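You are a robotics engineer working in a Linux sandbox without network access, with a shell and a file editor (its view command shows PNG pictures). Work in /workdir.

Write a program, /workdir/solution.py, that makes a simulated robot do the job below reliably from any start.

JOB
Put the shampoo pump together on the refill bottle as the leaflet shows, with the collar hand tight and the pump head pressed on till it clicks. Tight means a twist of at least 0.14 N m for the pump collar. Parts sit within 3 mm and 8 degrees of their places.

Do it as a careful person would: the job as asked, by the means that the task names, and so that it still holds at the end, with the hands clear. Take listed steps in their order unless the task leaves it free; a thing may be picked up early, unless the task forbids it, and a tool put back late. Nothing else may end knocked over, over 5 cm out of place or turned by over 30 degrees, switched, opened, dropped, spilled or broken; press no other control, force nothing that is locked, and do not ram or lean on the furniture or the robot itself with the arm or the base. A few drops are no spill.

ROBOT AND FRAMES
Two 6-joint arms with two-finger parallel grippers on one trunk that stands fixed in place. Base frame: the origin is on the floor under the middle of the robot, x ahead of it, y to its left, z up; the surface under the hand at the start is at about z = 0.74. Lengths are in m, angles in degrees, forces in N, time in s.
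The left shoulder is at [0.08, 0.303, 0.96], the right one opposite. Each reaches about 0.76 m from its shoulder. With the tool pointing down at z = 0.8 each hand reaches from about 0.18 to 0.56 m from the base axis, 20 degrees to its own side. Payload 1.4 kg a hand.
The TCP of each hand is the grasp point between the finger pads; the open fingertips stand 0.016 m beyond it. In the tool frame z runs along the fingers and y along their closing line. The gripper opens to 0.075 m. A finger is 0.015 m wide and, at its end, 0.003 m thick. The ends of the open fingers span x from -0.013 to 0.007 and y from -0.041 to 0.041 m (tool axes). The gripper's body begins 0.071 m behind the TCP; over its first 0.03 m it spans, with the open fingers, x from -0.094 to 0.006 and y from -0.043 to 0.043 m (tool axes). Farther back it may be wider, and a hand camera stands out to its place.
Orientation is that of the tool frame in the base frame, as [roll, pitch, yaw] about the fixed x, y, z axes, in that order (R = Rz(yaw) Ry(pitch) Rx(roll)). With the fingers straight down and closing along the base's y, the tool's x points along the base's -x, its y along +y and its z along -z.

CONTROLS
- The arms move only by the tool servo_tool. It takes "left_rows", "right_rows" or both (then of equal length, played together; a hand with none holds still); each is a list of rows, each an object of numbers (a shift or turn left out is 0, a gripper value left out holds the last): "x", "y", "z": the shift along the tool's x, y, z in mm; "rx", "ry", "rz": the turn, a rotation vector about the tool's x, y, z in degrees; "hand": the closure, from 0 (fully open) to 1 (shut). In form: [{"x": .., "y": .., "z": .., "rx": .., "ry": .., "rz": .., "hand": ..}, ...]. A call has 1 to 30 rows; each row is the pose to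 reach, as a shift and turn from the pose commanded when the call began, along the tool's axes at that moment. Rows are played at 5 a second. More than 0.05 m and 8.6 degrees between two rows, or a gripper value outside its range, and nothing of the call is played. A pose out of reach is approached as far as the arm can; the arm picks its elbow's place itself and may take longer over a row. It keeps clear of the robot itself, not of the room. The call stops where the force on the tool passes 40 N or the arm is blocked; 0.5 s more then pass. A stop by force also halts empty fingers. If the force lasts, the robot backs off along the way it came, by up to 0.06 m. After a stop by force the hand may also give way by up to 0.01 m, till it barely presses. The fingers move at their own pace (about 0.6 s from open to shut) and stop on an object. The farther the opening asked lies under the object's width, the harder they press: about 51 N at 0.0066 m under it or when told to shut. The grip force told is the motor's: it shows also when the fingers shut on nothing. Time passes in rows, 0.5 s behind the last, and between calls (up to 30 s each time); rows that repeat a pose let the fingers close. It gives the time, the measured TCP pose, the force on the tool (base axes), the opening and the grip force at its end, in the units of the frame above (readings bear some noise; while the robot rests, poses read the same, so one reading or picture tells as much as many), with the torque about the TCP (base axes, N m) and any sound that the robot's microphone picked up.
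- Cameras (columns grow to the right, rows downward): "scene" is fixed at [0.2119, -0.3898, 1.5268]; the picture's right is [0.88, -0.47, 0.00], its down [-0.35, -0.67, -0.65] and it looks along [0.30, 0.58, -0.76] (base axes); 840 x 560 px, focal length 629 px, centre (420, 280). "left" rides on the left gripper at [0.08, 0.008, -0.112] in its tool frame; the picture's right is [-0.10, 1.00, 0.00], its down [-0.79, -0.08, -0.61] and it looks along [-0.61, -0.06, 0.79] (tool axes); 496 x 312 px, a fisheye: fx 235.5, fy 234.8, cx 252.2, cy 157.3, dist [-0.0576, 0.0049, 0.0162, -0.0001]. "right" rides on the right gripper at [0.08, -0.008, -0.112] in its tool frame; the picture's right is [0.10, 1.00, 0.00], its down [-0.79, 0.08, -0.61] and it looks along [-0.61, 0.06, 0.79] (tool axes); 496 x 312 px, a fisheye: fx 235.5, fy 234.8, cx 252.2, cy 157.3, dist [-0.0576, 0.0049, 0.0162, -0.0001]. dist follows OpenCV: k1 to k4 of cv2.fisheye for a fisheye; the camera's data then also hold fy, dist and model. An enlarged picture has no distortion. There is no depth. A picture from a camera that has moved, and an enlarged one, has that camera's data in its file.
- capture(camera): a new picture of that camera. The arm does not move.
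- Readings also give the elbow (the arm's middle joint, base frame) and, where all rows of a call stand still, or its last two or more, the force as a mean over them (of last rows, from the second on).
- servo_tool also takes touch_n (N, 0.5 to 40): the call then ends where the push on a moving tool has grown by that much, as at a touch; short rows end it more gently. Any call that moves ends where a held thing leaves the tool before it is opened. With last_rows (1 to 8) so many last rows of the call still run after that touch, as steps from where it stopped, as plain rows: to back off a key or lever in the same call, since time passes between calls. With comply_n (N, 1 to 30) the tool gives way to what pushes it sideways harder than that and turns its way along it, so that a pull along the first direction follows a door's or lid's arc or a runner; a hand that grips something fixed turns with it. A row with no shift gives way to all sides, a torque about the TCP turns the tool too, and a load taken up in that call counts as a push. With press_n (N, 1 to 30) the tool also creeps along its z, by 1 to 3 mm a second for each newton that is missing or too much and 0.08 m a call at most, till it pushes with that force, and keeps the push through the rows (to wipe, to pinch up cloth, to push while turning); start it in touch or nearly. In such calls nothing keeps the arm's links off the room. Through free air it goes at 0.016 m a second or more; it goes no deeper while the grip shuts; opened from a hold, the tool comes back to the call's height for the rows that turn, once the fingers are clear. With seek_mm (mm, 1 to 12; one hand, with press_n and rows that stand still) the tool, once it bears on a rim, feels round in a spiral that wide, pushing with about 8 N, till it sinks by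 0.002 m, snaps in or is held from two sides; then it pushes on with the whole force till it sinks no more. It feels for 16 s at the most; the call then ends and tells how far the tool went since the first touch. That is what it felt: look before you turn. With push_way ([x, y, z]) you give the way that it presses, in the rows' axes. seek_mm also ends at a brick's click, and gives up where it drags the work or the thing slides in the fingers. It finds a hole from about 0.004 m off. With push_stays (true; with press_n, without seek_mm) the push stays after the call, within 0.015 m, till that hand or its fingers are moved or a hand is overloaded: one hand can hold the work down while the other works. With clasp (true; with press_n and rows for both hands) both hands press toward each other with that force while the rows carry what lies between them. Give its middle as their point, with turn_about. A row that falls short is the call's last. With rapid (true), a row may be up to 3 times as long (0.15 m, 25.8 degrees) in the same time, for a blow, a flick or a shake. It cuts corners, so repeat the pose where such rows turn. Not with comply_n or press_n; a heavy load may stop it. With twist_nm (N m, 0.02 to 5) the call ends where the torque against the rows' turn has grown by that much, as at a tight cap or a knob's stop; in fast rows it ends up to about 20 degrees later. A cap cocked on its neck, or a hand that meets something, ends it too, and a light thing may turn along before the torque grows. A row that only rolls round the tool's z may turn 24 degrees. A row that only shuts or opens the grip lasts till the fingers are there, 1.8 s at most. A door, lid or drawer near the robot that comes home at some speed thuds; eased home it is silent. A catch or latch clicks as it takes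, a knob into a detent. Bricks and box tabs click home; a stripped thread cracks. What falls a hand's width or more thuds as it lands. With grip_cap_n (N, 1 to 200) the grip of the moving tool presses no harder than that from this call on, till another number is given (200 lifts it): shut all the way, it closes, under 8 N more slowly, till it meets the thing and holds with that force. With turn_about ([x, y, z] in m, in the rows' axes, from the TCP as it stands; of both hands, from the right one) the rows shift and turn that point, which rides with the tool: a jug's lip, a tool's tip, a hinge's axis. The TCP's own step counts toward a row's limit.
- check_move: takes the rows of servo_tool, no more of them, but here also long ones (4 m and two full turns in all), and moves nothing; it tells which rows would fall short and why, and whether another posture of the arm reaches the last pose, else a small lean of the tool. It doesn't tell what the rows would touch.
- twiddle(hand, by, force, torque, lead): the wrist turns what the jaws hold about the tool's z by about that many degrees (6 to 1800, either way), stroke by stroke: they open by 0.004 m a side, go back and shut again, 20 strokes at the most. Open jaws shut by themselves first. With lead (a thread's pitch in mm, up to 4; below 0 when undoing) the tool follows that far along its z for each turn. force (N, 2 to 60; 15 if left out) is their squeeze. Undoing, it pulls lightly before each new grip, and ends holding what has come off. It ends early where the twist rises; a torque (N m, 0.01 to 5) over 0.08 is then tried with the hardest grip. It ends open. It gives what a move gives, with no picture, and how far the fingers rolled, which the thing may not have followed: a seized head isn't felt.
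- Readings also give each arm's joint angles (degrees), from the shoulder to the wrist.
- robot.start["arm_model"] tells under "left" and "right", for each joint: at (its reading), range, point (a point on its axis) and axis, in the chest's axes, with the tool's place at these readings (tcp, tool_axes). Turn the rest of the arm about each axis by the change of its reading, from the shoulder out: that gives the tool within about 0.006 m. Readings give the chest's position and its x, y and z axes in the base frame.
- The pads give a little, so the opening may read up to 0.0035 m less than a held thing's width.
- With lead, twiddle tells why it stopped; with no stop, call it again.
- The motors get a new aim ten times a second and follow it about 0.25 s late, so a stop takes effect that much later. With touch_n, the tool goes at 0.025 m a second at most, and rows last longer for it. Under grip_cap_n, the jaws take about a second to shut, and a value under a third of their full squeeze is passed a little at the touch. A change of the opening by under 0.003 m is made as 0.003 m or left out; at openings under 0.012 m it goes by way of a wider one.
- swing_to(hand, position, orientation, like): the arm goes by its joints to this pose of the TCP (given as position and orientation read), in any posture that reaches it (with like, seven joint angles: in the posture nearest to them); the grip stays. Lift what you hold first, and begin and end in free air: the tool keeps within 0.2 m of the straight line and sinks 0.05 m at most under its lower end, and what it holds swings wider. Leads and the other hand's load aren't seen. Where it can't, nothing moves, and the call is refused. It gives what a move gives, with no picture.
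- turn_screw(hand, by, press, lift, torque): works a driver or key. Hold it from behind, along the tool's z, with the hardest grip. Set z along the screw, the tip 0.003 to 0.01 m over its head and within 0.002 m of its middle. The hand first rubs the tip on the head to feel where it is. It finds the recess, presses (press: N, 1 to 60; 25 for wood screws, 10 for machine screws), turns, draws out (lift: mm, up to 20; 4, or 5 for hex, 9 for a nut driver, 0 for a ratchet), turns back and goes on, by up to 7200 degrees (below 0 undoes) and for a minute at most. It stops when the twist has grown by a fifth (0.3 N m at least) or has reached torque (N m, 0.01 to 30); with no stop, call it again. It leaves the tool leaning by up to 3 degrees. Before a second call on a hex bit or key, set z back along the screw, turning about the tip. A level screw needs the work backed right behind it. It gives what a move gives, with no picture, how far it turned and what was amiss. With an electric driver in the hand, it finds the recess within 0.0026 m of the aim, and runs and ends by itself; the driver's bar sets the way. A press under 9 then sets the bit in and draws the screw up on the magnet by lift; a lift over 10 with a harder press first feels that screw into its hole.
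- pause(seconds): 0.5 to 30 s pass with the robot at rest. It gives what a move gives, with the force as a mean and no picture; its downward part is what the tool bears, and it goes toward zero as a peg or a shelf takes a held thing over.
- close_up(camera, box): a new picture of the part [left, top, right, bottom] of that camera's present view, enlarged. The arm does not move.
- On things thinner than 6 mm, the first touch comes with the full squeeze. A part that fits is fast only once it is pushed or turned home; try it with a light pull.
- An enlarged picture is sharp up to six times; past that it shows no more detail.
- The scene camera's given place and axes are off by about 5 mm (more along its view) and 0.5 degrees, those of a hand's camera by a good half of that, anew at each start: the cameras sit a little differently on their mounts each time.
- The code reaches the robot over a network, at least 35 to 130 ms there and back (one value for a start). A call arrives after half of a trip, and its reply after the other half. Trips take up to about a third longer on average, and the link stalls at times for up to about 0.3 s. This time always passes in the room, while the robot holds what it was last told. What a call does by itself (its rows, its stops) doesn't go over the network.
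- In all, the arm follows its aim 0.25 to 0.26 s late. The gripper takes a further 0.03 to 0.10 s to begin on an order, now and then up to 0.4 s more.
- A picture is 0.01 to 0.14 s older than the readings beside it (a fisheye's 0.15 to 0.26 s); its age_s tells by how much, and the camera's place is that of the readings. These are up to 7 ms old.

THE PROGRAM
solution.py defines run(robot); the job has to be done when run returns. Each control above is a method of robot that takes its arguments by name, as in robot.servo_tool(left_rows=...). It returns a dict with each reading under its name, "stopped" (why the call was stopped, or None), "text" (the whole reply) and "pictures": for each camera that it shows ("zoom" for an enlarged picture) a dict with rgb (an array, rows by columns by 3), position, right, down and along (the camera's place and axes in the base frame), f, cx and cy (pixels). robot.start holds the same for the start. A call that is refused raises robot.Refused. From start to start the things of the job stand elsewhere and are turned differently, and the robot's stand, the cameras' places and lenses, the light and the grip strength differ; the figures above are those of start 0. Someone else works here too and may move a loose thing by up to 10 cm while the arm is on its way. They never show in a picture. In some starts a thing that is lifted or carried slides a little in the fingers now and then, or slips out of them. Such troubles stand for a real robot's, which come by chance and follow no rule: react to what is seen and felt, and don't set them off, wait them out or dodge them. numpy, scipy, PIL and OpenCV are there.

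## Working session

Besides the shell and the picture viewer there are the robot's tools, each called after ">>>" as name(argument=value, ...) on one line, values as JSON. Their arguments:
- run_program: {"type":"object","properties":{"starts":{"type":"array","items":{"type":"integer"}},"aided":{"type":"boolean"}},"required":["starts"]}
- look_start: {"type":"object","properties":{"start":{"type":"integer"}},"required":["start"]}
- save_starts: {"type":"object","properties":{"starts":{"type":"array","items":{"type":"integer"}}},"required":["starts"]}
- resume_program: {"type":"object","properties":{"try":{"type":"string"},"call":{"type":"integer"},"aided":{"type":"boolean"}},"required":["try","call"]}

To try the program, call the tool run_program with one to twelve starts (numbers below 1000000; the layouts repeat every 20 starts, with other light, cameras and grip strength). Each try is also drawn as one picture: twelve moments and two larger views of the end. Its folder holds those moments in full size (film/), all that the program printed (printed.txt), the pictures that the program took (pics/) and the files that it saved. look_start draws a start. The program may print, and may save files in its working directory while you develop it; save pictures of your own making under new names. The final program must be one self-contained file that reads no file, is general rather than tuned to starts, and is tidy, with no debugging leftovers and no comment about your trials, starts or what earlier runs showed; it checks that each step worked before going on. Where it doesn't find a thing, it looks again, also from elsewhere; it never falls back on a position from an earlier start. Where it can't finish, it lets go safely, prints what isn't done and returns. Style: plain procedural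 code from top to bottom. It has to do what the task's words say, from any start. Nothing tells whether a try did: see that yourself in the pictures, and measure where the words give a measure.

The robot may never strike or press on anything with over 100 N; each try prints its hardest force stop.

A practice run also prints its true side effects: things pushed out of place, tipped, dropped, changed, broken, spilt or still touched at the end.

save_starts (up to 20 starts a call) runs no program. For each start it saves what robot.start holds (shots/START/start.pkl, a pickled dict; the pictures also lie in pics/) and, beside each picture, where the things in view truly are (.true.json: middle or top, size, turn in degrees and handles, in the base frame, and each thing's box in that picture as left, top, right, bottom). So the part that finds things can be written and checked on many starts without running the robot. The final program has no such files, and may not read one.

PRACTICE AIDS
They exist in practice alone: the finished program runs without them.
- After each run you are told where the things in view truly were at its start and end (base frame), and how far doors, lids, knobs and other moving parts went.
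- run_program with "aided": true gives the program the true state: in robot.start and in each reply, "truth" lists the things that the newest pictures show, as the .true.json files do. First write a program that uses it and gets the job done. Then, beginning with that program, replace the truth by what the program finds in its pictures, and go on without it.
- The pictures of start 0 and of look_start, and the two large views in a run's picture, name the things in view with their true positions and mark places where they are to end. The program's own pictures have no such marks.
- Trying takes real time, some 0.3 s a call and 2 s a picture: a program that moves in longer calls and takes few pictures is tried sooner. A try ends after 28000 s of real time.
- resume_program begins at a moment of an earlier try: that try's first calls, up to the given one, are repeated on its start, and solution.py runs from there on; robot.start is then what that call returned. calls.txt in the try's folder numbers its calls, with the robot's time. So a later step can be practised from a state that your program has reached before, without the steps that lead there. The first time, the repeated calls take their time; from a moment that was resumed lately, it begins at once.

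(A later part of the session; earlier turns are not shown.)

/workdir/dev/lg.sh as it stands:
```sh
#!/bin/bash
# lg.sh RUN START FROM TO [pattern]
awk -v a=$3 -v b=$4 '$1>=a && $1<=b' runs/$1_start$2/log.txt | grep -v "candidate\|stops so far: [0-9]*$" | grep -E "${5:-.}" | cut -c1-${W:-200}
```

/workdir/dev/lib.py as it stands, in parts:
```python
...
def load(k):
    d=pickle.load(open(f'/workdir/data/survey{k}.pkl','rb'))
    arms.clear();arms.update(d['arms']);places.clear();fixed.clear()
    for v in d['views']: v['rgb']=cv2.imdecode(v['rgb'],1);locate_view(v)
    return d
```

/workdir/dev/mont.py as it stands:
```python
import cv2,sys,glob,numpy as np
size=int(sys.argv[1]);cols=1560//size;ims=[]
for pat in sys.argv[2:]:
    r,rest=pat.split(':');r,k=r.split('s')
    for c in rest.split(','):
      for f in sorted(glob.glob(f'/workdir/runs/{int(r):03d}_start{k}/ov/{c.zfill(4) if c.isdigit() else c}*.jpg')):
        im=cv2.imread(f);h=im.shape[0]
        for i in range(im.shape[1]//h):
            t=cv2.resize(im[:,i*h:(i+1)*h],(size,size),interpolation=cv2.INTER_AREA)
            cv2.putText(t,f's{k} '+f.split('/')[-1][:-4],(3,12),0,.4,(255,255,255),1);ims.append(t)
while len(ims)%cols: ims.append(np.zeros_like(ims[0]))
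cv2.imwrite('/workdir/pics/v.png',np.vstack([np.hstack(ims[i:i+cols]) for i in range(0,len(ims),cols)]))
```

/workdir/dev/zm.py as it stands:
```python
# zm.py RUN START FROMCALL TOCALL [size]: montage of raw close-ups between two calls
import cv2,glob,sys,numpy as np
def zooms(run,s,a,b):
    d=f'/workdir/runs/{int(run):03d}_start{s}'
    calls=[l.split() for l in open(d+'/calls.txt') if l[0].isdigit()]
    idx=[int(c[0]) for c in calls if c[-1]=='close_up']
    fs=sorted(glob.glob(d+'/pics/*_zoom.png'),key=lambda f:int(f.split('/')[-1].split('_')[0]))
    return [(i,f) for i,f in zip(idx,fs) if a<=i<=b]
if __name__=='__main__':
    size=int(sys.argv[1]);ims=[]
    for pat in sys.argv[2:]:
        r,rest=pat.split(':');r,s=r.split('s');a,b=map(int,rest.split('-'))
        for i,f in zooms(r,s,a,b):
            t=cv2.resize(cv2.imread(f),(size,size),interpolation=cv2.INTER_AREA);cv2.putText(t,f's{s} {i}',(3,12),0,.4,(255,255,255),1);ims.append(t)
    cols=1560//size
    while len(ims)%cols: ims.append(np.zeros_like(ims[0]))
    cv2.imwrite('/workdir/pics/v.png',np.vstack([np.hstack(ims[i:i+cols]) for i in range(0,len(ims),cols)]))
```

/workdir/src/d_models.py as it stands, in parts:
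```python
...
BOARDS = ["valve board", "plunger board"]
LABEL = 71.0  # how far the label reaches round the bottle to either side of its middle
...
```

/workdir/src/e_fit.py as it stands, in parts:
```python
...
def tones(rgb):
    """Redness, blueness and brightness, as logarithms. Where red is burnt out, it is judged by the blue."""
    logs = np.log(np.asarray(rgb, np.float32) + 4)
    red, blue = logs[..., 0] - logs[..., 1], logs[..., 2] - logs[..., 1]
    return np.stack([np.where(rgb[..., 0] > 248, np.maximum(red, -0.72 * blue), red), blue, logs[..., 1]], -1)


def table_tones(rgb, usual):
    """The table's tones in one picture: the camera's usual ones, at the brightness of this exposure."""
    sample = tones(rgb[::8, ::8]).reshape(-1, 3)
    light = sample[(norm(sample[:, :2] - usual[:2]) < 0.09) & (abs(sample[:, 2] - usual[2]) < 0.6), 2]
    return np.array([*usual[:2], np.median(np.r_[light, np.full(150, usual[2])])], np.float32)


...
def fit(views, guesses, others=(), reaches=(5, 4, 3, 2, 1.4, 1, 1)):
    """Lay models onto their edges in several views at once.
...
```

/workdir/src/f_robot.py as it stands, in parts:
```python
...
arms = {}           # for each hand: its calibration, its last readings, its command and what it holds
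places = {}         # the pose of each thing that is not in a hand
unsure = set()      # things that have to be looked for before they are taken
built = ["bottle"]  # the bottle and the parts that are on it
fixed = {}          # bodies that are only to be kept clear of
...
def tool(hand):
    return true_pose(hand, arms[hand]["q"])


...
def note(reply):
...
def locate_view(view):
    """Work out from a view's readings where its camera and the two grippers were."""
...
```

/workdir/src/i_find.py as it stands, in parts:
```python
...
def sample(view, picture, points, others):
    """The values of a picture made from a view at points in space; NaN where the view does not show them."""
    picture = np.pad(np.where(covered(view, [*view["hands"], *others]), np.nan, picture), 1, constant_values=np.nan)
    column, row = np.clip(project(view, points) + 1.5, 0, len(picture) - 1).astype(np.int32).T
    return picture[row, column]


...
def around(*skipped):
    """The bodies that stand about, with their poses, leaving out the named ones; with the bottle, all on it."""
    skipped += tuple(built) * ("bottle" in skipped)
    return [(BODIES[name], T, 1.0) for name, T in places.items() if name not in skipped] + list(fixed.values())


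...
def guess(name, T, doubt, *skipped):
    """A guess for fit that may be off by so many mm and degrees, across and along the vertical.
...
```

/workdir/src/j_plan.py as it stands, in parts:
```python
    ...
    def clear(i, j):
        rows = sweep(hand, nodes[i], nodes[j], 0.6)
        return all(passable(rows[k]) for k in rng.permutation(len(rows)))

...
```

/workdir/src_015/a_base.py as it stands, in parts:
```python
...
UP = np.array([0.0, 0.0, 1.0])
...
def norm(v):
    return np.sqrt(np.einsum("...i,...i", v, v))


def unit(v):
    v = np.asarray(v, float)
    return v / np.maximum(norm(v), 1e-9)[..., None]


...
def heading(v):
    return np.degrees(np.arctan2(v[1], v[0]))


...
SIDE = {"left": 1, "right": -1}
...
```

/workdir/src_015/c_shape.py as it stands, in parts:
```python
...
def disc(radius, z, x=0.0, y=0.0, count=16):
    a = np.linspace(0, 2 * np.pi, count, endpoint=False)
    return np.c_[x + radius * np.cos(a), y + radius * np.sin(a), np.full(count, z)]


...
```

View /workdir/pics/v.png

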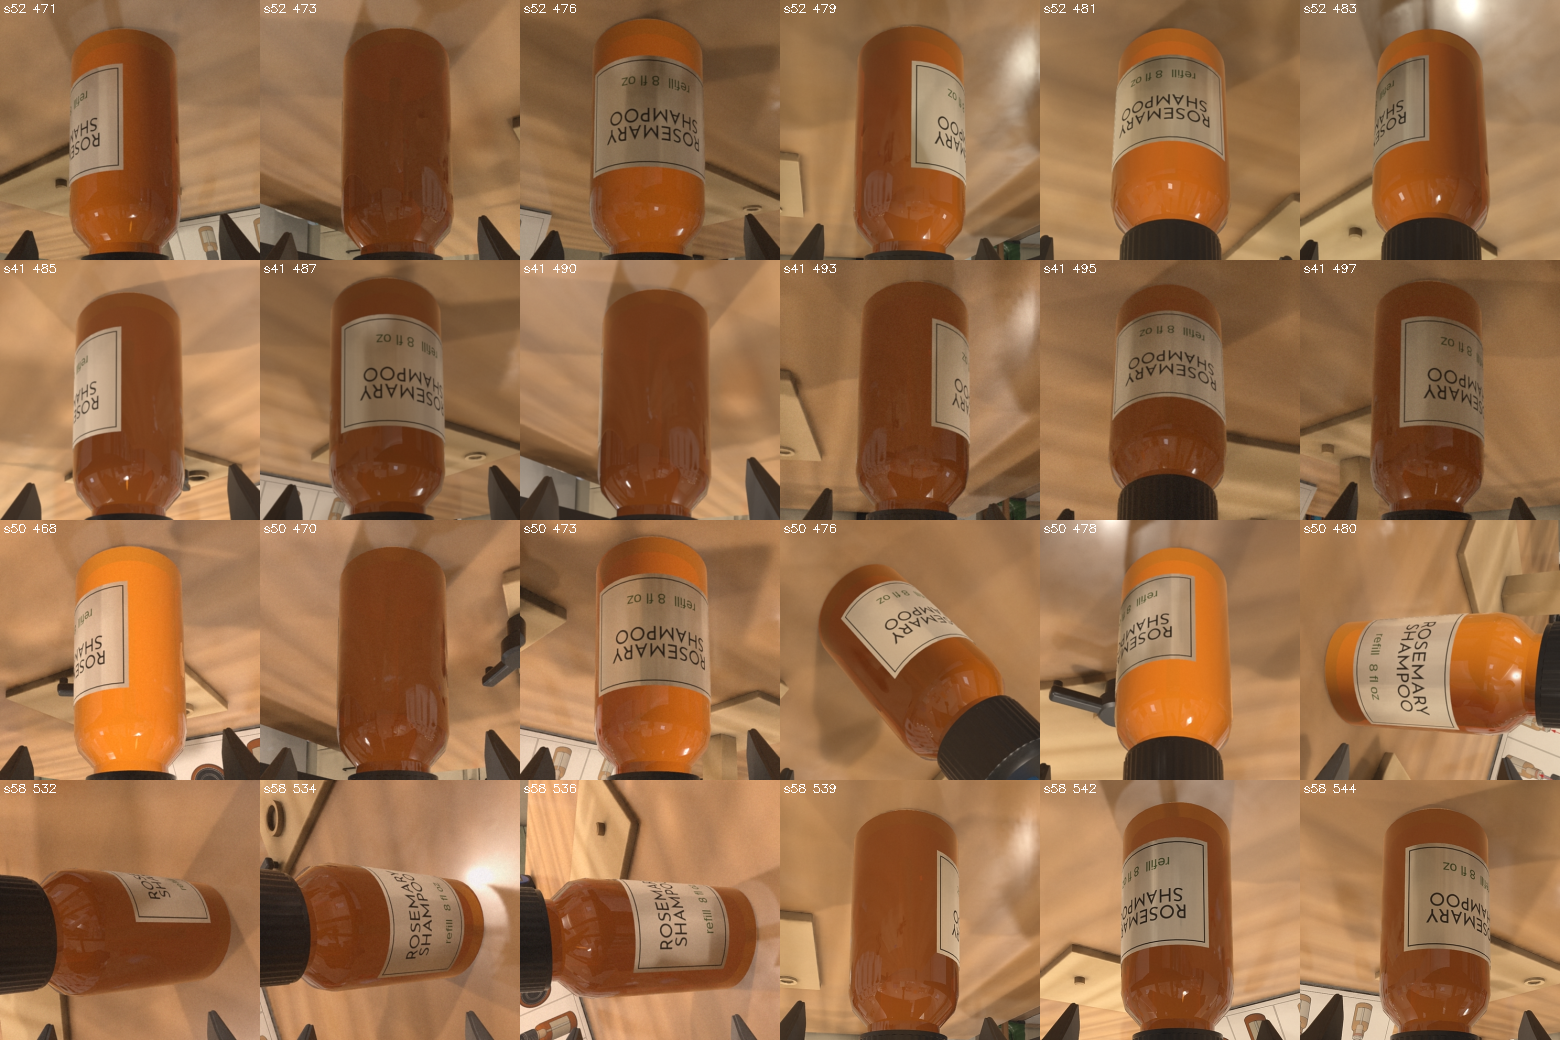

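```bash
cd /workdir; cat dev/lib.py; cat dev/q1.py | head -40; cat runs/016_start52/pics/509_zoom.json; sed -n 1,60p src/a_base.py
```

```text
import glob,pickle,sys,os,time
for f in sorted(glob.glob('/workdir/src/*.py')): exec(compile(open(f).read(),f,'exec'))
np.set_printoptions(precision=2,suppress=True,linewidth=200)
VERB='-v' in sys.argv
def fmt(a):
    if isinstance(a,np.ndarray) and a.shape==(4,4): return '<%s z%s>'%(a[:3,3].round(1),a[:3,2].round(2))
    if isinstance(a,(tuple,list)): return '['+' '.join(map(fmt,a))+']'
    if isinstance(a,dict): return '{'+', '.join(f'{k}: {fmt(v)}' for k,v in a.items())+'}'
    return '%.2f'%a if isinstance(a,float) else str(a)
def log(*a):
    if VERB: print(*map(fmt,a))
def sheet(ims,name='/workdir/pics/v.png',cols=4,size=400):
    ims=[cv2.resize(i,(size,size),interpolation=cv2.INTER_AREA) for i in ims]
    while len(ims)%cols: ims.append(np.zeros_like(ims[0]))
    cv2.imwrite(name,np.vstack([np.hstack(ims[i:i+cols]) for i in range(0,len(ims),cols)])[...,::-1])
def dump(*a): pass
def overlay(view,things,cam=None,others=()):
    v=dict(view,T=view['T'] if cam is None else cam);im=cv2.resize(view['rgb'],None,fx=2,fy=2,interpolation=cv2.INTER_CUBIC)
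    for body,T in things:
        p,t,a,free=visible_edges(v,body,T,[*view['hands'],*others,*[(b,U,0) for b,U in things if U is not T]])
        for u,f in zip(project(v,p),free): cv2.circle(im,tuple((u*2+.5).round().astype(int).tolist()),1,(0,255,0) if f else (255,255,0),-1)
    return im
NAMES={'bottle':'refill bottle','seal':'neck seal','barrel':'pump barrel','ball':'valve ball','spring':'pump spring','piston':'piston','collar':'pump collar','head':'pump head','valve board':'valve board','plunger board':'plunger board'}
def load(k):
    d=pickle.load(open(f'/workdir/data/survey{k}.pkl','rb'))
    arms.clear();arms.update(d['arms']);places.clear();fixed.clear()
    for v in d['views']: v['rgb']=cv2.imdecode(v['rgb'],1);locate_view(v)
    return d
from lib import *
def loadov(f):
    d=pickle.load(open(f,'rb'));arms.clear();arms.update(d['arms']);places.clear();places.update(d['places']);built[:]=d['built'];fixed.clear()
    for v in d['views']: v['rgb']=cv2.imdecode(v['rgb'],1);locate_view(v)
    d['others']=[((POST if n=='post' else BODIES[n]),T,m) for n,T,m in d['others'] if n]
    return d
if __name__=='__main__':
    ims=[]
    for f in sys.argv[2:]:
        d=loadov(f)
        for v in d['views']:
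            print(v['table'])
            ims+=[v['rgb'],np.repeat((likeness(sys.argv[1],v['rgb'],v['table'])*255).astype(np.uint8)[...,None],3,2)]
    sheet(ims,cols=6,size=260)
{"position": [0.2934, 0.0178, 0.997], "right": [0.0529, 0.9971, 0.0534], "down": [0.7746, -0.0747, 0.6281], "along": [0.6303, 0.0081, -0.7763], "f": 536.2, "cx": 253.0, "cy": 278.9, "age_s": 0.216}"""Assemble the shampoo pump on its refill bottle. Lengths are in mm, angles in degrees."""
import collections
import functools
import itertools

import cv2
import numpy as np
from scipy.ndimage import map_coordinates
from scipy.sparse import coo_matrix
from scipy.sparse.csgraph import connected_components
from scipy.spatial import ConvexHull
from scipy.spatial.transform import Rotation

RAD = np.pi / 180
UP = np.array([0.0, 0.0, 1.0])
TABLE = 740.0


# ---------------------------------------------------------------- poses

def rot(vector):
    return Rotation.from_rotvec(np.asarray(vector, float) * RAD).as_matrix()


def rotvec(R):
    return Rotation.from_matrix(R[..., :3, :3]).as_rotvec() / RAD


def pose(R=np.eye(3), p=(0, 0, 0)):
    T = np.eye(4)
    T[:3, :3], T[:3, 3] = R[:3, :3], p
    return T


def shift(x=0.0, y=0.0, z=0.0):
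    return pose(p=(x, y, z))


def turn(axis, angle):
    i, j = (axis + 1) % 3, (axis + 2) % 3
    T = np.eye(4)
    T[i, i] = T[j, j] = np.cos(angle * RAD)
    T[j, i] = np.sin(angle * RAD)
    T[i, j] = -T[j, i]
    return T


def rx(angle):
    return turn(0, angle)


def ry(angle):
    return turn(1, angle)


def rz(angle):
    return turn(2, angle)


def inv(T):
```

```bash
cd /workdir; cat > dev/raw.py <<'E'
from lib import *
import json
from zm import zooms
def state(run,s,tag):
    d=pickle.load(open(f'/workdir/runs/{int(run):03d}_start{s}/state_{tag}.pkl','rb'))
    arms.clear();arms.update(d['arms']);places.clear();places.update(d['places']);fixed.clear();fixed.update(d['fixed']);built[:]=d['built'];unsure.clear();unsure.update(d['unsure'])
    return d['dev']
def rawviews(run,s,a,b):
    dyn=pickle.load(open(f'/workdir/runs/{int(run):03d}_start{s}/dyn.pkl','rb'));out=[]
    for i,f in zooms(run,s,a,b):
        reply=[d for d in dyn if d[0]<=i][-1][3];note(reply)
        j=json.load(open(f[:-3]+'json'));rgb=cv2.imread(f)[...,::-1].copy()
        hand=min(SIDE,key=lambda h:norm((tool(h)@arms[h]['mount'])[:3,3]-np.array(j['position'])*1e3))
        out.append(locate_view({"rgb": cv2.GaussianBlur(rgb, (0, 0), 0.8), "f": j["f"], "cx": j["cx"],"cy": j["cy"], "hand": hand, "table": table_tones(rgb, arms[hand]["table"]),
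                        "stand": (hand, *arms[hand]["q"]), "doubt": np.array([1, 1, 1, 0.12, 0.12, 0.12]),"readings": {h: (a["q"], a["opening"]) for h, a in arms.items()}}))
    return out
E
cat > dev/w1.py <<'E'
from raw import *
import re
def label_yaw2(views, T, ch):
    cameras = fit(views, {"bottle": guess("bottle", T, (0.01, 0.01, 0.01, 0.01))}, around("bottle"))[2]
    out, heights = disc(1, 0, count=360), np.arange(26, 66, 2.0)
    points = T[:3, 3] + 28.7 * out + heights[:, None, None] * UP
    steps,seen = [],[]
    for view in views:
        view = dict(view, T=cameras[view["stand"]])
        t=tones(view["rgb"])
        light = sample(view, {0:t[...,1],1:t[...,1]+t[...,2],2:t[...,1]-t[...,0]}[ch], points.reshape(-1, 3), around("bottle", *BOARDS))
        light = light.reshape(len(heights), -1)
        light[:, (unit(view["T"][:3, 3] - points[0]) * out).sum(1) < 0.25] = np.nan
        step = sum(np.roll(light, -k, 1) - np.roll(light, k, 1) for k in (1, 2, 3, 4)) / 4
        steps.append(np.median(np.nan_to_num(step), 0));seen.append(np.isfinite(step).mean(0)>0.5)
    steps = np.sum(steps, 0)/np.maximum(np.sum(seen,0),1)
    a,b = np.roll(steps, int(LABEL)) , -np.roll(steps, -int(LABEL))
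    score=a+b;k=score.argmax()
    far=abs((np.arange(360)-k+180)%360-180)>10
    return (k + 90.0+180)%360-180, round(float(score.max()),2),round(float(a[k]),2),round(float(b[k]),2),round(float(score[far].max()),2)
for s in (43,44,51,41,55,58,50,52,57):
    dev=state(16,s,'tighten_the_collar');c=dev['calls']
    vs=rawviews(16,s,c,c+17)
    print(s,'true',dev['truth']['refill bottle']['yaw'],'gauge',round(heading(dev['gauge'][:3,0]),1))
    for n in (3,6)[:len(vs)//3]:
        print('   ',n,*[label_yaw2(vs[:n],places['bottle'],ch) for ch in range(3)])
E
cd dev; python3 w1.py
```

```text
43 true -76.0 gauge -0.6
    3 (np.float64(-78.0), 0.21, 0.21, -0.0, 0.07) (np.float64(-78.0), 0.48, 0.48, -0.0, 0.16) (np.float64(-78.0), 0.39, 0.39, -0.0, 0.13)
    6 (np.float64(-78.0), 0.65, 0.21, 0.44, 0.07) (np.float64(-78.0), 1.75, 0.48, 1.27, 0.21) (np.float64(-78.0), 1.24, 0.39, 0.85, 0.14)
44 true -95.0 gauge 0.1
    3 (np.float64(-96.0), 0.67, 0.15, 0.52, 0.07) (np.float64(-96.0), 1.65, 0.38, 1.27, 0.27) (np.float64(-96.0), 1.21, 0.28, 0.93, 0.12)
51 true -83.0 gauge 0.7
    3 (np.float64(-81.0), 0.45, 0.45, -0.0, 0.05) (np.float64(-81.0), 1.24, 1.24, -0.0, 0.17) (np.float64(-81.0), 0.85, 0.85, -0.0, 0.11)
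41 true -74.0 gauge -0.7
    3 (np.float64(90.0), 0.0, 0.0, -0.0, 0.0) (np.float64(90.0), 0.0, 0.0, -0.0, 0.0) (np.float64(90.0), 0.0, 0.0, -0.0, 0.0)
    6 (np.float64(-77.0), 0.37, 0.0, 0.37, 0.07) (np.float64(-75.0), 0.83, 0.0, 0.83, 0.22) (np.float64(-77.0), 0.67, 0.0, 0.67, 0.15)
55 true -51.0 gauge 0.0
    3 (np.float64(24.0), 0.08, 0.04, 0.05, 0.07) (np.float64(30.0), 0.27, 0.2, 0.08, 0.21) (np.float64(23.0), 0.15, 0.03, 0.12, 0.12)
    6 (np.float64(-52.0), 0.63, 0.16, 0.47, 0.06) (np.float64(-52.0), 1.76, 0.45, 1.31, 0.21) (np.float64(-52.0), 1.21, 0.31, 0.9, 0.14)
58 true -90.0 gauge 0.1
    3 (np.float64(-89.0), 0.27, 0.27, -0.0, 0.05) (np.float64(-89.0), 0.56, 0.56, -0.0, 0.11) (np.float64(-89.0), 0.55, 0.55, -0.0, 0.09)
    6 (np.float64(-90.0), 0.71, 0.23, 0.48, 0.07) (np.float64(-90.0), 1.66, 0.47, 1.19, 0.17) (np.float64(-90.0), 1.32, 0.45, 0.87, 0.09)
50 true -59.0 gauge -1.6
    3 (np.float64(41.0), 0.08, 0.0, 0.08, 0.06) (np.float64(40.0), 0.16, 0.0, 0.16, 0.15) (np.float64(40.0), 0.13, 0.0, 0.13, 0.12)
    6 (np.float64(-61.0), 1.35, 0.83, 0.52, 0.13) (np.float64(-61.0), 2.4, 0.98, 1.42, 0.29) (np.float64(-61.0), 2.13, 1.15, 0.98, 0.23)
52 true -59.0 gauge -1.5
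    3 (np.float64(20.0), 0.05, 0.0, 0.05, 0.03) (np.float64(20.0), 0.17, 0.0, 0.17, 0.16) (np.float64(20.0), 0.12, 0.0, 0.12, 0.1)
    6 (np.float64(-59.0), 1.0, 0.6, 0.4, 0.11) (np.float64(-60.0), 1.94, 0.7, 1.23, 0.17) (np.float64(-59.0), 1.65, 0.95, 0.7, 0.19)
57 true -106.0 gauge 0.5
    3 (np.float64(-107.0), 0.48, 0.48, -0.0, 0.04) (np.float64(-107.0), 1.18, 1.18, -0.0, 0.08) (np.float64(-107.0), 0.87, 0.87, -0.0, 0.05)
    6 (np.float64(-107.0), 0.98, 0.48, 0.5, 0.07) (np.float64(-107.0), 2.57, 1.18, 1.39, 0.12) (np.float64(-107.0), 1.77, 0.87, 0.91, 0.12)
```

```bash
cd /workdir; cat src/e_fit.py | sed -n 38,192p; grep -n "def around" -B12 -A10 src/*.py | cut -d- -f3- | head -60
```

```text
    grey = ramp(cool, 0.18, 0.33) * ramp(cool, 0.85, 0.65)
    if colour == "white":
        return grey * ramp(light, -0.7, -0.35)
    if colour == "black":
        dark = ramp(light, -0.65, -1.0) * ramp(abs(cool - 0.25), 0.65, 0.45)
        return np.maximum(dark, grey * ramp(light, 0.25, -0.05))
    return grey


def project(view, points):
    p = at(inv(view["T"]), points)
    return p[..., :2] / np.maximum(p[..., 2:], 1) * view["f"] + [view["cx"] - 0.5, view["cy"] - 0.5]


def visible_edges(view, body, T, others):
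    """A body's edge points that the view shows, with tangents, outward ways and which lie on the silhouette."""
    eye = view["T"][:3, 3]
    points, tangents, outward, contour = outline(body, at(inv(T), eye))
    points, tangents, outward = at(T, points), tangents @ T[:3, :3].T, unit(outward @ T[:3, :3].T)
    across = np.cross(tangents, unit(points - eye))
    pixels = project(view, points)
    keep = np.flatnonzero((norm(across) > 0.3) & ((pixels > 6) & (pixels < len(view["rgb"]) - 7)).all(1))
    across = unit(across) * np.sign((across * outward).sum(1))[:, None]
    keep = keep[~hidden(points[keep] + 0.3 * outward[keep], eye, body, T, -0.1)]
    for other, place, margin in others:
        keep = keep[~hidden(points[keep] + unit(eye - points[keep]) * margin, eye, other, place, margin)]
    beyond = points[keep] + 0.7 * across[keep]
    free = contour[keep] & ~hidden(beyond + (beyond - eye), eye, body, T, 0)
    return points[keep], tangents[keep], across[keep], free


def glitter(view, point):
    """How much each pixel is like a wire that lies near a point on the wood: a thin line, cooler than beside it."""
    size = int(4 * view["f"] / norm(point - view["T"][:3, 3])) | 1
    cool = cv2.GaussianBlur(tones(view["rgb"]) @ np.float32([-1, 1, 0]), (0, 0), size / 14)
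    return ramp(cv2.morphologyEx(cool, cv2.MORPH_TOPHAT, np.ones((size, size))), 0.08, 0.17)


def coils(view, T):
    """A picture, from 0 to 60, of where a view shows the spring at T.

    It is known by thin wires side by side across its axis, and against the table also by its colour.
    """
    middle = at(T, BODIES["spring"]["middle"])
    way = unit(project(view, middle + T[:3, 2]) - project(view, middle)) * view["f"] / norm(middle - view["T"][:3, 3])

    def smoothed(picture, how, length):
        half = (way * length / 2).clip(-40, 40).round().astype(int)
        size = abs(half).max()
        line = cv2.line(np.zeros((2 * size + 1, 2 * size + 1), np.uint8), size - half, size + half, 1)
        return cv2.morphologyEx(picture, how, line)

    picture = tones(view["rgb"]) @ np.float32([[0, -2], [0, 2], [1, 0]])
    thin = norm(smoothed(picture, cv2.MORPH_CLOSE, 3.5) - smoothed(picture, cv2.MORPH_OPEN, 3.5))
    grey = likeness("grey", view["rgb"], view["table"])
    wires = ramp(thin, 0.08, 0.4) * (0.25 + 0.75 * grey)
    if middle[2] < TABLE + 60:
        wires = np.max([wires, grey, glitter(view, middle)], 0)
    return 60 * smoothed(wires, cv2.MORPH_CLOSE, 7)


def edge_offsets(view, body, points, tangents, across, free, reach):
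    """How far across each edge point the picture's edge lies, how much it counts, and how plain it is."""
    pixels = project(view, points)
    step = project(view, points + across) - pixels
    along = project(view, points + tangents) - pixels
    s = np.linspace(-1, 1, 31) * max(1.3 * reach, 7 / np.median(norm(step)))
    beside = np.array([-0.3, 0, 0.3]) * body["spacing"]
    grid = pixels[:, None] + s[:, None] * step[:, None] + beside[:, None, None, None] * along[:, None]
    rgb = cv2.remap(view["coils" if body["wiry"] else "rgb"], grid.reshape(-1, len(s), 2).astype(np.float32), None,
                    cv2.INTER_LINEAR, borderMode=cv2.BORDER_REPLICATE).reshape(3, len(points), len(s), -1).mean(0)
    like = rgb[..., 0] / 60 if body["wiry"] else likeness(body["colour"], rgb, view["table"])
    slope = norm(rgb[:, 4:-2] + rgb[:, 5:-1] - rgb[:, 1:-5] - rgb[:, 2:-4]) / 2
    within, without = (like[:, :-6] + like[:, 1:-5]) / 2, (like[:, 5:-1] + like[:, 6:]) / 2
    gate = np.where(free[:, None], within * (1 - 0.75 * without) + 0.06, 0.4 * within * without + 0.02)
    clear = np.maximum(slope - np.quantile(slope, 0.25, axis=1)[:, None], 0)
    merit = (gate * clear ** 2 / (clear ** 2 + 100))[:, 1:-1]
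    merit *= (slope[:, 1:-1] >= slope[:, :-2]) & (slope[:, 1:-1] >= slope[:, 2:])
    k = (merit * np.exp(-(s[4:-4] / s[-4]) ** 2) * clear[:, 1:-1] ** 0.3).argmax(1)
    rows = np.arange(len(k))
    a, b, c = slope[rows, k], slope[rows, k + 1], slope[rows, k + 2]
    offset = s[k + 4] + np.clip((a - c) / np.minimum(a - 2 * b + c, -1e-6) / 2, -1, 1) * (s[1] - s[0])
    return offset, merit[rows, k], ramp(clear[rows, k + 1], 2.5, 7) * (0.5 + 0.5 * like[:, :15].max(1))


def leverage(frame, points, across):
    """How far each of the six motions of a frame carries the points across their edges."""
    way = across @ frame[:3, :3]
    return np.c_[way, np.cross(at(inv(frame), points), way) * RAD]


def fit(views, guesses, others=(), reaches=(5, 4, 3, 2, 1.4, 1, 1)):
    """Lay models onto their edges in several views at once.

    guesses maps a name to (body, pose, frame, doubt): doubt says how far the pose may be off along and about the
    axes of frame. Bodies may ride on the body. Views taken from one stand of a camera share its error. Returns the
    poses; for each the share of its visible edges that the pictures bear out; and the cameras.
    """
    if "spring" in guesses:
        views = [dict(view, coils=coils(view, guesses["spring"][1])) for view in views]
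    stands = {view["stand"]: view for view in views}
    keys = list(guesses) + list(stands)
    doubt = np.concatenate([guess[3] for guess in guesses.values()] + [view["doubt"] for view in stands.values()])
    slot = {key: slice(6 * i, 6 * i + 6) for i, key in enumerate(keys)}
    x = np.zeros(len(doubt))
    for reach in reaches:
        poses = {name: moved(T, frame, x[slot[name]]) for name, (_, T, frame, _) in guesses.items()}
        members = [(name, member, poses[name] @ P) for name, (body, *_) in guesses.items()
                   for member, P in [(body, np.eye(4)), *body["riders"]]]
        rows, names = [], []
        for view, (name, body, T) in itertools.product(views, members):
            seen = dict(view, T=moved(view["T"], view["T"], x[slot[view["stand"]]]))
            rest = [(other, P, 0) for _, other, P in members if other is not body]
            points, tangents, across, free = visible_edges(seen, body, T, [*view["hands"], *others, *rest])
            if len(points) < 4:
                continue
            offset, merit, plain = edge_offsets(seen, body, points, tangents, across, free, reach)
            J = np.zeros((len(points), len(x)))
            J[:, slot[name]] = leverage(guesses[name][2], points, across)
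            J[:, slot[view["stand"]]] = -leverage(view["T"], points, across)
            pixel, slop = norm(points - seen["T"][:3, 3]) / view["f"], np.full(len(points), body["slop"])
            rows.append(np.c_[offset + J @ x, merit * (free | (reach < 2.5)), pixel, plain, slop, J])
            names += [name] * len(points)
        if not rows:
            return poses, dict.fromkeys(guesses, 0), {stand: view["T"] for stand, view in stands.items()}
        rows = np.concatenate(rows)
        (target, merit, pixel, plain, slop), J = rows[:, :5].T, rows[:, 5:]
        for width in (1, 0.5, 0.3, 0.2):
            scale = np.hypot(width * reach, pixel)
            weight = merit / (1 + ((target - J @ x) / scale) ** 2) ** 2 / (slop ** 2 + pixel ** 2 + reach ** 2 / 25)
            x = np.linalg.solve(J.T @ (J * weight[:, None]) + np.diag(doubt ** -2.0), J.T @ (weight * target))
    agrees = plain * (abs(target - J @ x) < slop + pixel)
    support = {name: np.average(agrees, weights=(np.array(names) == name) / slop) if names.count(name) >= 12 else 0
               for name in guesses}
    return ({name: moved(T, frame, x[slot[name]]) for name, (_, T, frame, _) in guesses.items()}, support,
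            {stand: moved(view["T"], view["T"], x[slot[stand]]) for stand, view in stands.items()})


def fit_hard(views, guesses, others, names, tries=12):
    """Fit, and start anew from farther off for as long as the pictures do not bear out the named things well."""
    best, rng = fit(views, guesses, others), np.random.default_rng(0)
    needed = sum(best[1].values()) + 0.08
    for turn in range(tries):
        name = min(names, key=best[1].get)
        body, T, frame, doubt = guesses[name]
        if best[1][name] > (SEEN if body["wiry"] else WELL_SEEN):
            break
        if turn % 3:
            result = fit(views, guesses | {name: (body, moved(T, frame, rng.normal(0, 2 * doubt)), frame, doubt)}, others)
        else:
            shaken = [dict(view, T=moved(view["T"], view["T"], rng.normal(0, view["doubt"]) * bool(turn))) for view in views]
            result = fit(shaken, guesses, others, (11, 9, 7, 5, 4, 3, 2, 1.4, 1, 1))
        if sum(result[1].values()) > needed:
            best, needed = result, sum(result[1].values())
    return best
        found += best
    return [(T, value) for T, value in found if value > 0.75 * max(value for _, value in found)]


def apart(name, A, B):
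    """How far two poses of a thing differ, leaving out what its symmetry hides."""
    body = BODIES[name]
    ends = body["middle"] + body["radius"] * np.array([UP, -UP] + [[1, 0, 0]] * (name == "head"))
    turned = norm(at(A, ends[::-1]) - at(B, ends)).max() if name == "spring" else np.inf
    return min(norm(at(A, ends) - at(B, ends)).max(), turned)


src/i_find.py:153:def around(*skipped):
    """The bodies that stand about, with their poses, leaving out the named ones; with the bottle, all on it."""
    skipped += tuple(built) * ("bottle" in skipped)
    return [(BODIES[name], T, 1.0) for name, T in places.items() if name not in skipped] + list(fixed.values())


def best_views(views, name, T, count):
    """The views that show most of a thing, and largest."""
    worth = []
    for view in views:
        points = visible_edges(view, LOOKS[name], T, [*view["hands"], *around(name)])[0]
```

```bash
cd /workdir/dev; sed -i 's/points.reshape(-1, 3), around("bottle", \*BOARDS))/points.reshape(-1, 3), [])/; s/return (k + 90.0+180)%360-180,/return float((k + 90.0+180)%360-180),/' w1.py; python3 w1.py; sed -n 1,22p ../src/i_find.py
```

```text
43 true -76.0 gauge -0.6
    3 (-74.0, 0.82, 0.48, 0.34, 0.08) (-74.0, 2.22, 1.24, 0.99, 0.21) (-74.0, 1.6, 0.92, 0.68, 0.14)
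    6 (-75.0, 0.67, 0.51, 0.16, 0.07) (-75.0, 1.74, 1.31, 0.44, 0.19) (-75.0, 1.27, 0.96, 0.32, 0.13)
44 true -95.0 gauge 0.1
    3 (-96.0, 0.67, 0.15, 0.52, 0.07) (-96.0, 1.65, 0.38, 1.27, 0.27) (-96.0, 1.21, 0.28, 0.93, 0.12)
51 true -83.0 gauge 0.7
    3 (-81.0, 0.47, 0.47, -0.0, 0.05) (-81.0, 1.25, 1.25, -0.0, 0.17) (-81.0, 0.88, 0.88, -0.0, 0.11)
41 true -74.0 gauge -0.7
    3 (-73.0, 0.86, 0.48, 0.38, 0.05) (-73.0, 2.31, 1.3, 1.02, 0.19) (-73.0, 1.62, 0.89, 0.73, 0.12)
    6 (-73.0, 0.73, 0.49, 0.25, 0.06) (-73.0, 1.93, 1.3, 0.63, 0.25) (-73.0, 1.35, 0.89, 0.46, 0.13)
55 true -51.0 gauge 0.0
    3 (-46.0, 0.5, 0.5, -0.0, 0.08) (-46.0, 1.44, 1.44, -0.0, 0.27) (-46.0, 0.95, 0.95, -0.0, 0.15)
    6 (-52.0, 0.58, 0.11, 0.47, 0.06) (-52.0, 1.6, 0.3, 1.31, 0.21) (-52.0, 1.1, 0.2, 0.9, 0.14)
58 true -90.0 gauge 0.1
    3 (-89.0, 0.34, 0.34, -0.0, 0.04) (-89.0, 0.76, 0.76, -0.0, 0.12) (-88.0, 0.65, 0.65, -0.0, 0.07)
    6 (-90.0, 0.75, 0.31, 0.44, 0.06) (-90.0, 1.81, 0.72, 1.09, 0.17) (-90.0, 1.39, 0.59, 0.8, 0.11)
50 true -59.0 gauge -1.6
    3 (-58.0, 0.97, 0.97, -0.0, 0.1) (-58.0, 1.13, 1.13, -0.0, 0.22) (-58.0, 1.34, 1.34, -0.0, 0.17)
    6 (-60.0, 1.23, 0.84, 0.39, 0.2) (-60.0, 2.04, 0.98, 1.06, 0.36) (-60.0, 1.93, 1.2, 0.73, 0.32)
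52 true -59.0 gauge -1.5
    3 (-58.0, 0.76, 0.76, -0.0, 0.09) (-58.0, 1.38, 1.38, -0.0, 0.22) (-58.0, 1.21, 1.21, -0.0, 0.11)
    6 (-59.0, 1.03, 0.63, 0.4, 0.11) (-60.0, 2.01, 0.77, 1.23, 0.17) (-59.0, 1.7, 1.0, 0.7, 0.19)
57 true -106.0 gauge 0.5
    3 (-106.0, 0.78, 0.33, 0.45, 0.05) (-106.0, 1.81, 0.76, 1.06, 0.12) (-106.0, 1.44, 0.61, 0.83, 0.07)
    6 (-106.0, 0.81, 0.35, 0.46, 0.07) (-106.0, 1.92, 0.83, 1.09, 0.15) (-106.0, 1.47, 0.65, 0.82, 0.12)


# ---------------------------------------------------------------- finding things

WORKSPACE = np.array([[290.0, -430], [680, 560]])
STANDING, LYING, UPSIDE_DOWN = (0, 24), (80, 100), (156, 180)
STANCES = {"seal": [STANDING, UPSIDE_DOWN], "barrel": [(75, 105)], "spring": [(0, 0), (90, 90)],
           "piston": [STANDING, LYING], "collar": [STANDING, LYING, UPSIDE_DOWN], "head": [STANDING, LYING, UPSIDE_DOWN],
           "bottle": [(0, 0)]}


def covered(view, bodies):
    """Which pixels of a view the bodies cover, with a little to spare."""
    mask = np.zeros(view["rgb"].shape[:2], np.uint8)
    for body, T, _ in bodies:
        for piece in body["pieces"]:
            if at(inv(view["T"]) @ T, piece)[:, 2].max() > 10:
                cv2.fillConvexPoly(mask, cv2.convexHull(project(view, at(T, piece)).astype(np.int32)), 1)
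    return cv2.dilate(mask, np.ones((7, 7))) > 0


def sample(view, picture, points, others):
```

```bash
cd /workdir; W=220 dev/lg.sh 016 41 545 667 | grep -v "creep\|compare"
```

```text
545 932s label 284.00 0.29785565 124.17
545 932s CHECKPOINT read_the_label
546 938s grasp head 16.56 [right, <[-4.1 -4.1 25.7] z[ 0.35  0.35 -0.87] y-135>, 28, 44.00]
549 944s refit head 0.66 [ 2.32  1.33  0.33 -0.58 -0.41  0.56]
551 946s refit head 0.67 [ 1.28  0.34  0.28 -0.3  -0.24 -0.2 ]
552 948s at grasp [ 1.03  1.53  0.82  0.25 -0.41 -0.01]
553 950s gripped 27.00 22.80
556 962s watch True 6 [  8.64  40.07 110.27  35.1   11.22  90.75] 0.81
558 962s   miss [ 5.07 -0.63] over 20.91 tilt 2.81
561 965s   miss [ 0.15 -2.49] over 7.31 tilt 0.40
567 970s   miss [-1.07 -0.97] over 5.70 tilt 0.46
570 972s   miss [-0.18  0.11] over 5.97 tilt 0.24
573 975s   lowered to <[  0.8  -0.5 173.1] z[-0.01 -0.    1.  ] y-0> off [ 0.58 -0.95] [-3.70, -3.10, 0.40]
573 975s    TRUTH head [383.  -9. 926.] tilt 0 yaw -54.00 z [173. 198.] age 0 
573 975s    TRUTH bottle [375.   4. 801.] tilt 0 yaw -74.00 z [  0. 122.] age 0 err [ 1.4  -0.49  1.35] tilt 0.00 
575 979s press 6 169.96 [-0.50, -0.80, 7.20] 27.00 
577 979s    TRUTH head [384.  -9. 924.] tilt 0 yaw -54.00 z [172. 196.] age 0 
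577 979s    TRUTH piston [375.   4. 890.] tilt 0 yaw -152.00 z [125. 175.] age 0 err [ 1.44 -0.62  1.33] tilt 2.03 
577 979s    TRUTH bottle [375.   4. 801.] tilt 0 yaw -74.00 z [  0. 122.] age 0 err [ 1.4  -0.49  1.35] tilt 0.00 
578 980s press 9 167.81 [0.40, 1.40, 12.90] 27.00 
580 980s    TRUTH head [384. -10. 922.] tilt 0 yaw -54.00 z [170. 194.] age 0 
580 980s    TRUTH piston [375.   3. 890.] tilt 2 yaw -152.00 z [124. 175.] age 0 err [1.44 0.38 1.33] tilt 2.03 
580 980s    TRUTH bottle [375.   4. 801.] tilt 0 yaw -74.00 z [  0. 122.] age 0 err [ 1.4  -0.49  1.35] tilt 0.00 
581 982s press 12 166.83 [1.10, 2.40, 15.30] 27.00 
583 982s    TRUTH head [383. -11. 921.] tilt 0 yaw -54.00 z [169. 193.] age 0 
583 982s    TRUTH piston [375.   3. 890.] tilt 3 yaw -152.00 z [124. 175.] age 0 err [1.44 0.38 1.33] tilt 2.03 
583 982s    TRUTH bottle [375.   4. 801.] tilt 0 yaw -74.00 z [  0. 122.] age 0 err [ 1.4  -0.49  1.35] tilt 0.00 
584 983s press 15 165.51 [0.70, 1.60, 18.00] 27.00 
586 983s    TRUTH head [383. -11. 921.] tilt 0 yaw -54.00 z [169. 193.] age 0 
586 983s    TRUTH piston [374.   3. 889.] tilt 3 yaw -152.00 z [124. 175.] age 0 err [2.44 0.38 2.33] tilt 2.03 
586 983s    TRUTH bottle [375.   4. 801.] tilt 0 yaw -74.00 z [  0. 122.] age 0 err [ 1.4  -0.49  1.35] tilt 0.00 
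587 985s press 18 164.99 [-0.40, -0.10, 20.30] 27.00 
589 985s    TRUTH head [383. -11. 921.] tilt 0 yaw -54.00 z [169. 193.] age 0 
589 985s    TRUTH piston [374.   3. 889.] tilt 4 yaw -152.00 z [124. 175.] age 0 err [2.44 0.38 2.33] tilt 2.03 
589 985s    TRUTH bottle [375.   4. 801.] tilt 0 yaw -74.00 z [  0. 122.] age 0 err [ 1.4  -0.49  1.35] tilt 0.00 
590 986s    SAID servo_tool heard: snap
590 986s press 21 159.89 [0.30, 0.20, 20.30] 27.00 snap
592 986s    TRUTH head [382. -11. 917.] tilt 0 yaw -54.00 z [165. 189.] age 0 
592 986s    TRUTH piston [374.   3. 889.] tilt 4 yaw -152.00 z [124. 175.] age 0 err [2.44 0.38 2.33] tilt 2.03 
592 986s    TRUTH bottle [375.   4. 801.] tilt 0 yaw -74.00 z [  0. 122.] age 0 err [ 1.4  -0.49  1.35] tilt 0.00 
593 988s CHECKPOINT press_on_the_head
595 988s   miss [0.29 2.82] over 1.49 tilt 0.93
601 993s   miss [0.28 2.05] over 1.32 tilt 0.50
606 997s   miss [-0.07  2.06] over 1.03 tilt 0.48
612 1002s   miss [0.46 2.06] over 1.33 tilt 0.78
618 1008s   miss [0.17 1.92] over 1.08 tilt 1.34
622 1011s   miss [-0.07  1.85] over 0.81 tilt 1.78
628 1016s   miss [0.1  1.76] over 1.76 tilt 1.47
634 1021s   miss [-0.22  1.54] over 1.01 tilt 1.63
639 1026s   miss [-0.32  1.45] over 0.90 tilt 2.11
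642 1030s PROBLEM the head could not be lined up
654 1055s found bottle <[375.6  -4.1 742.3] z[0.01 0.   1.  ] y68> 0.83
654 1055s    TRUTH bottle [375.   4. 801.] tilt 0 yaw -74.00 z [  0. 122.] age 0 err [-1.58 -2.33  2.26] tilt 0.00 
657 1066s refit head 0.10 [ 2.87  0.68  0.01 -0.18  0.16  1.22]
657 1066s PROBLEM the head is not where it was
667 1086s found bottle <[375.   -0.9 741.8] z[ 0.01 -0.    1.  ] y105> 0.84
667 1086s    TRUTH bottle [375.   4. 801.] tilt 0 yaw -74.00 z [  0. 122.] age 0 err [-2.22  0.89  1.81] tilt 0.00 
667 1086s PROBLEM the head cannot be taken
667 1086s Traceback (most recent call last):
667 1086s real 6555.84 cpu 188.47
```

```bash
cd /workdir; python3 dev/mont.py 390 "016s41:549,551,558,573,595,639,657"; W=220 dev/lg.sh 016 41 556 575 | grep compare; grep -n "head" runs/016_start41/log.txt | head -5 | cut -c1-600
```

```text
558 962s compare head {bottle: 0.88, piston: 0.94, head: 0.62} [ 2.53  0.41 -0.37 -0.02  0.07 -0.  ] [ 3.16  0.39 -1.07 -0.1  -0.41 -0.  ] [-0.49  0.67  2.51  1.19  0.63 -0.54] cam [1.4  2.43 0.03]
561 965s compare head {bottle: 0.82, piston: 0.84, head: 0.62} [ 1.04 -1.36  0.89  0.02  0.02  0.  ] [ 1.08 -1.3   0.34 -0.06 -0.08 -0.  ] [-0.25  0.18  0.11  0.03 -0.11 -0.05] cam [2.34 1.18 0.96]
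567 970s compare head {bottle: 0.81, piston: 0.88, head: 0.66} [-0.05  0.31 -0.15 -0.01  0.01  0.  ] [ 0.03  0.21 -0.63 -0.23 -0.14 -0.  ] [ 0.09 -0.08  0.    0.01  0.06  0.05] cam [2.29 1.48 0.85]
570 972s compare head {bottle: 0.81, piston: 0.88, head: 0.64} [-0.32 -0.01 -0.1  -0.01  0.01  0.  ] [-0.3   0.04 -0.52  0.09  0.04  0.  ] [ 0.01  0.03 -0.01  0.02  0.01  0.  ] cam [2.05 1.44 0.8 ]
573 975s compare head {bottle: 0.78, piston: 0.97, head: 0.62} [ 0.06 -0.34 -0.73 -0.    0.04  0.  ] [ 0.51 -0.57  0.02 -0.05 -1.41  0.  ] [-0.08  0.12  0.12  0.06 -0.1  -0.03] cam [ 2.13  1.13 -0.  ]
23:82 57s   candidate head <[ 515.  -145.9  745.9] z[ 0. -0.  1.] y-35> 0.58 <[ 516.6 -144.1  742. ] z[-0.01  0.01  1.  ] y-37> 0.74
24:82 57s   candidate head <[ 514.9 -149.8  745.7] z[0.03 0.41 0.91] y34> 0.49 <[ 516.3 -146.5  742.7] z[0.   0.07 1.  ] y35> 0.43
25:82 57s   candidate head <[ 524.6 -134.9  757. ] z[-0.54 -0.83  0.09] y-32> 0.57 <[ 522.6 -134.6  752.5] z[-0.49 -0.65  0.58] y-36> 0.50
26:82 57s   candidate head <[ 506.5 -154.5  757.9] z[0.72 0.69 0.  ] y-46> 0.56 <[ 506.8 -152.7  753.6] z[0.72 0.68 0.14] y-48> 0.53
27:82 57s   candidate head <[ 513.6 -141.8  771.9] z[ 0.15 -0.23 -0.96] y-38> 0.56 <[ 510.  -145.8  770.3] z[ 0.47  0.16 -0.87] y-44> 0.45
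```

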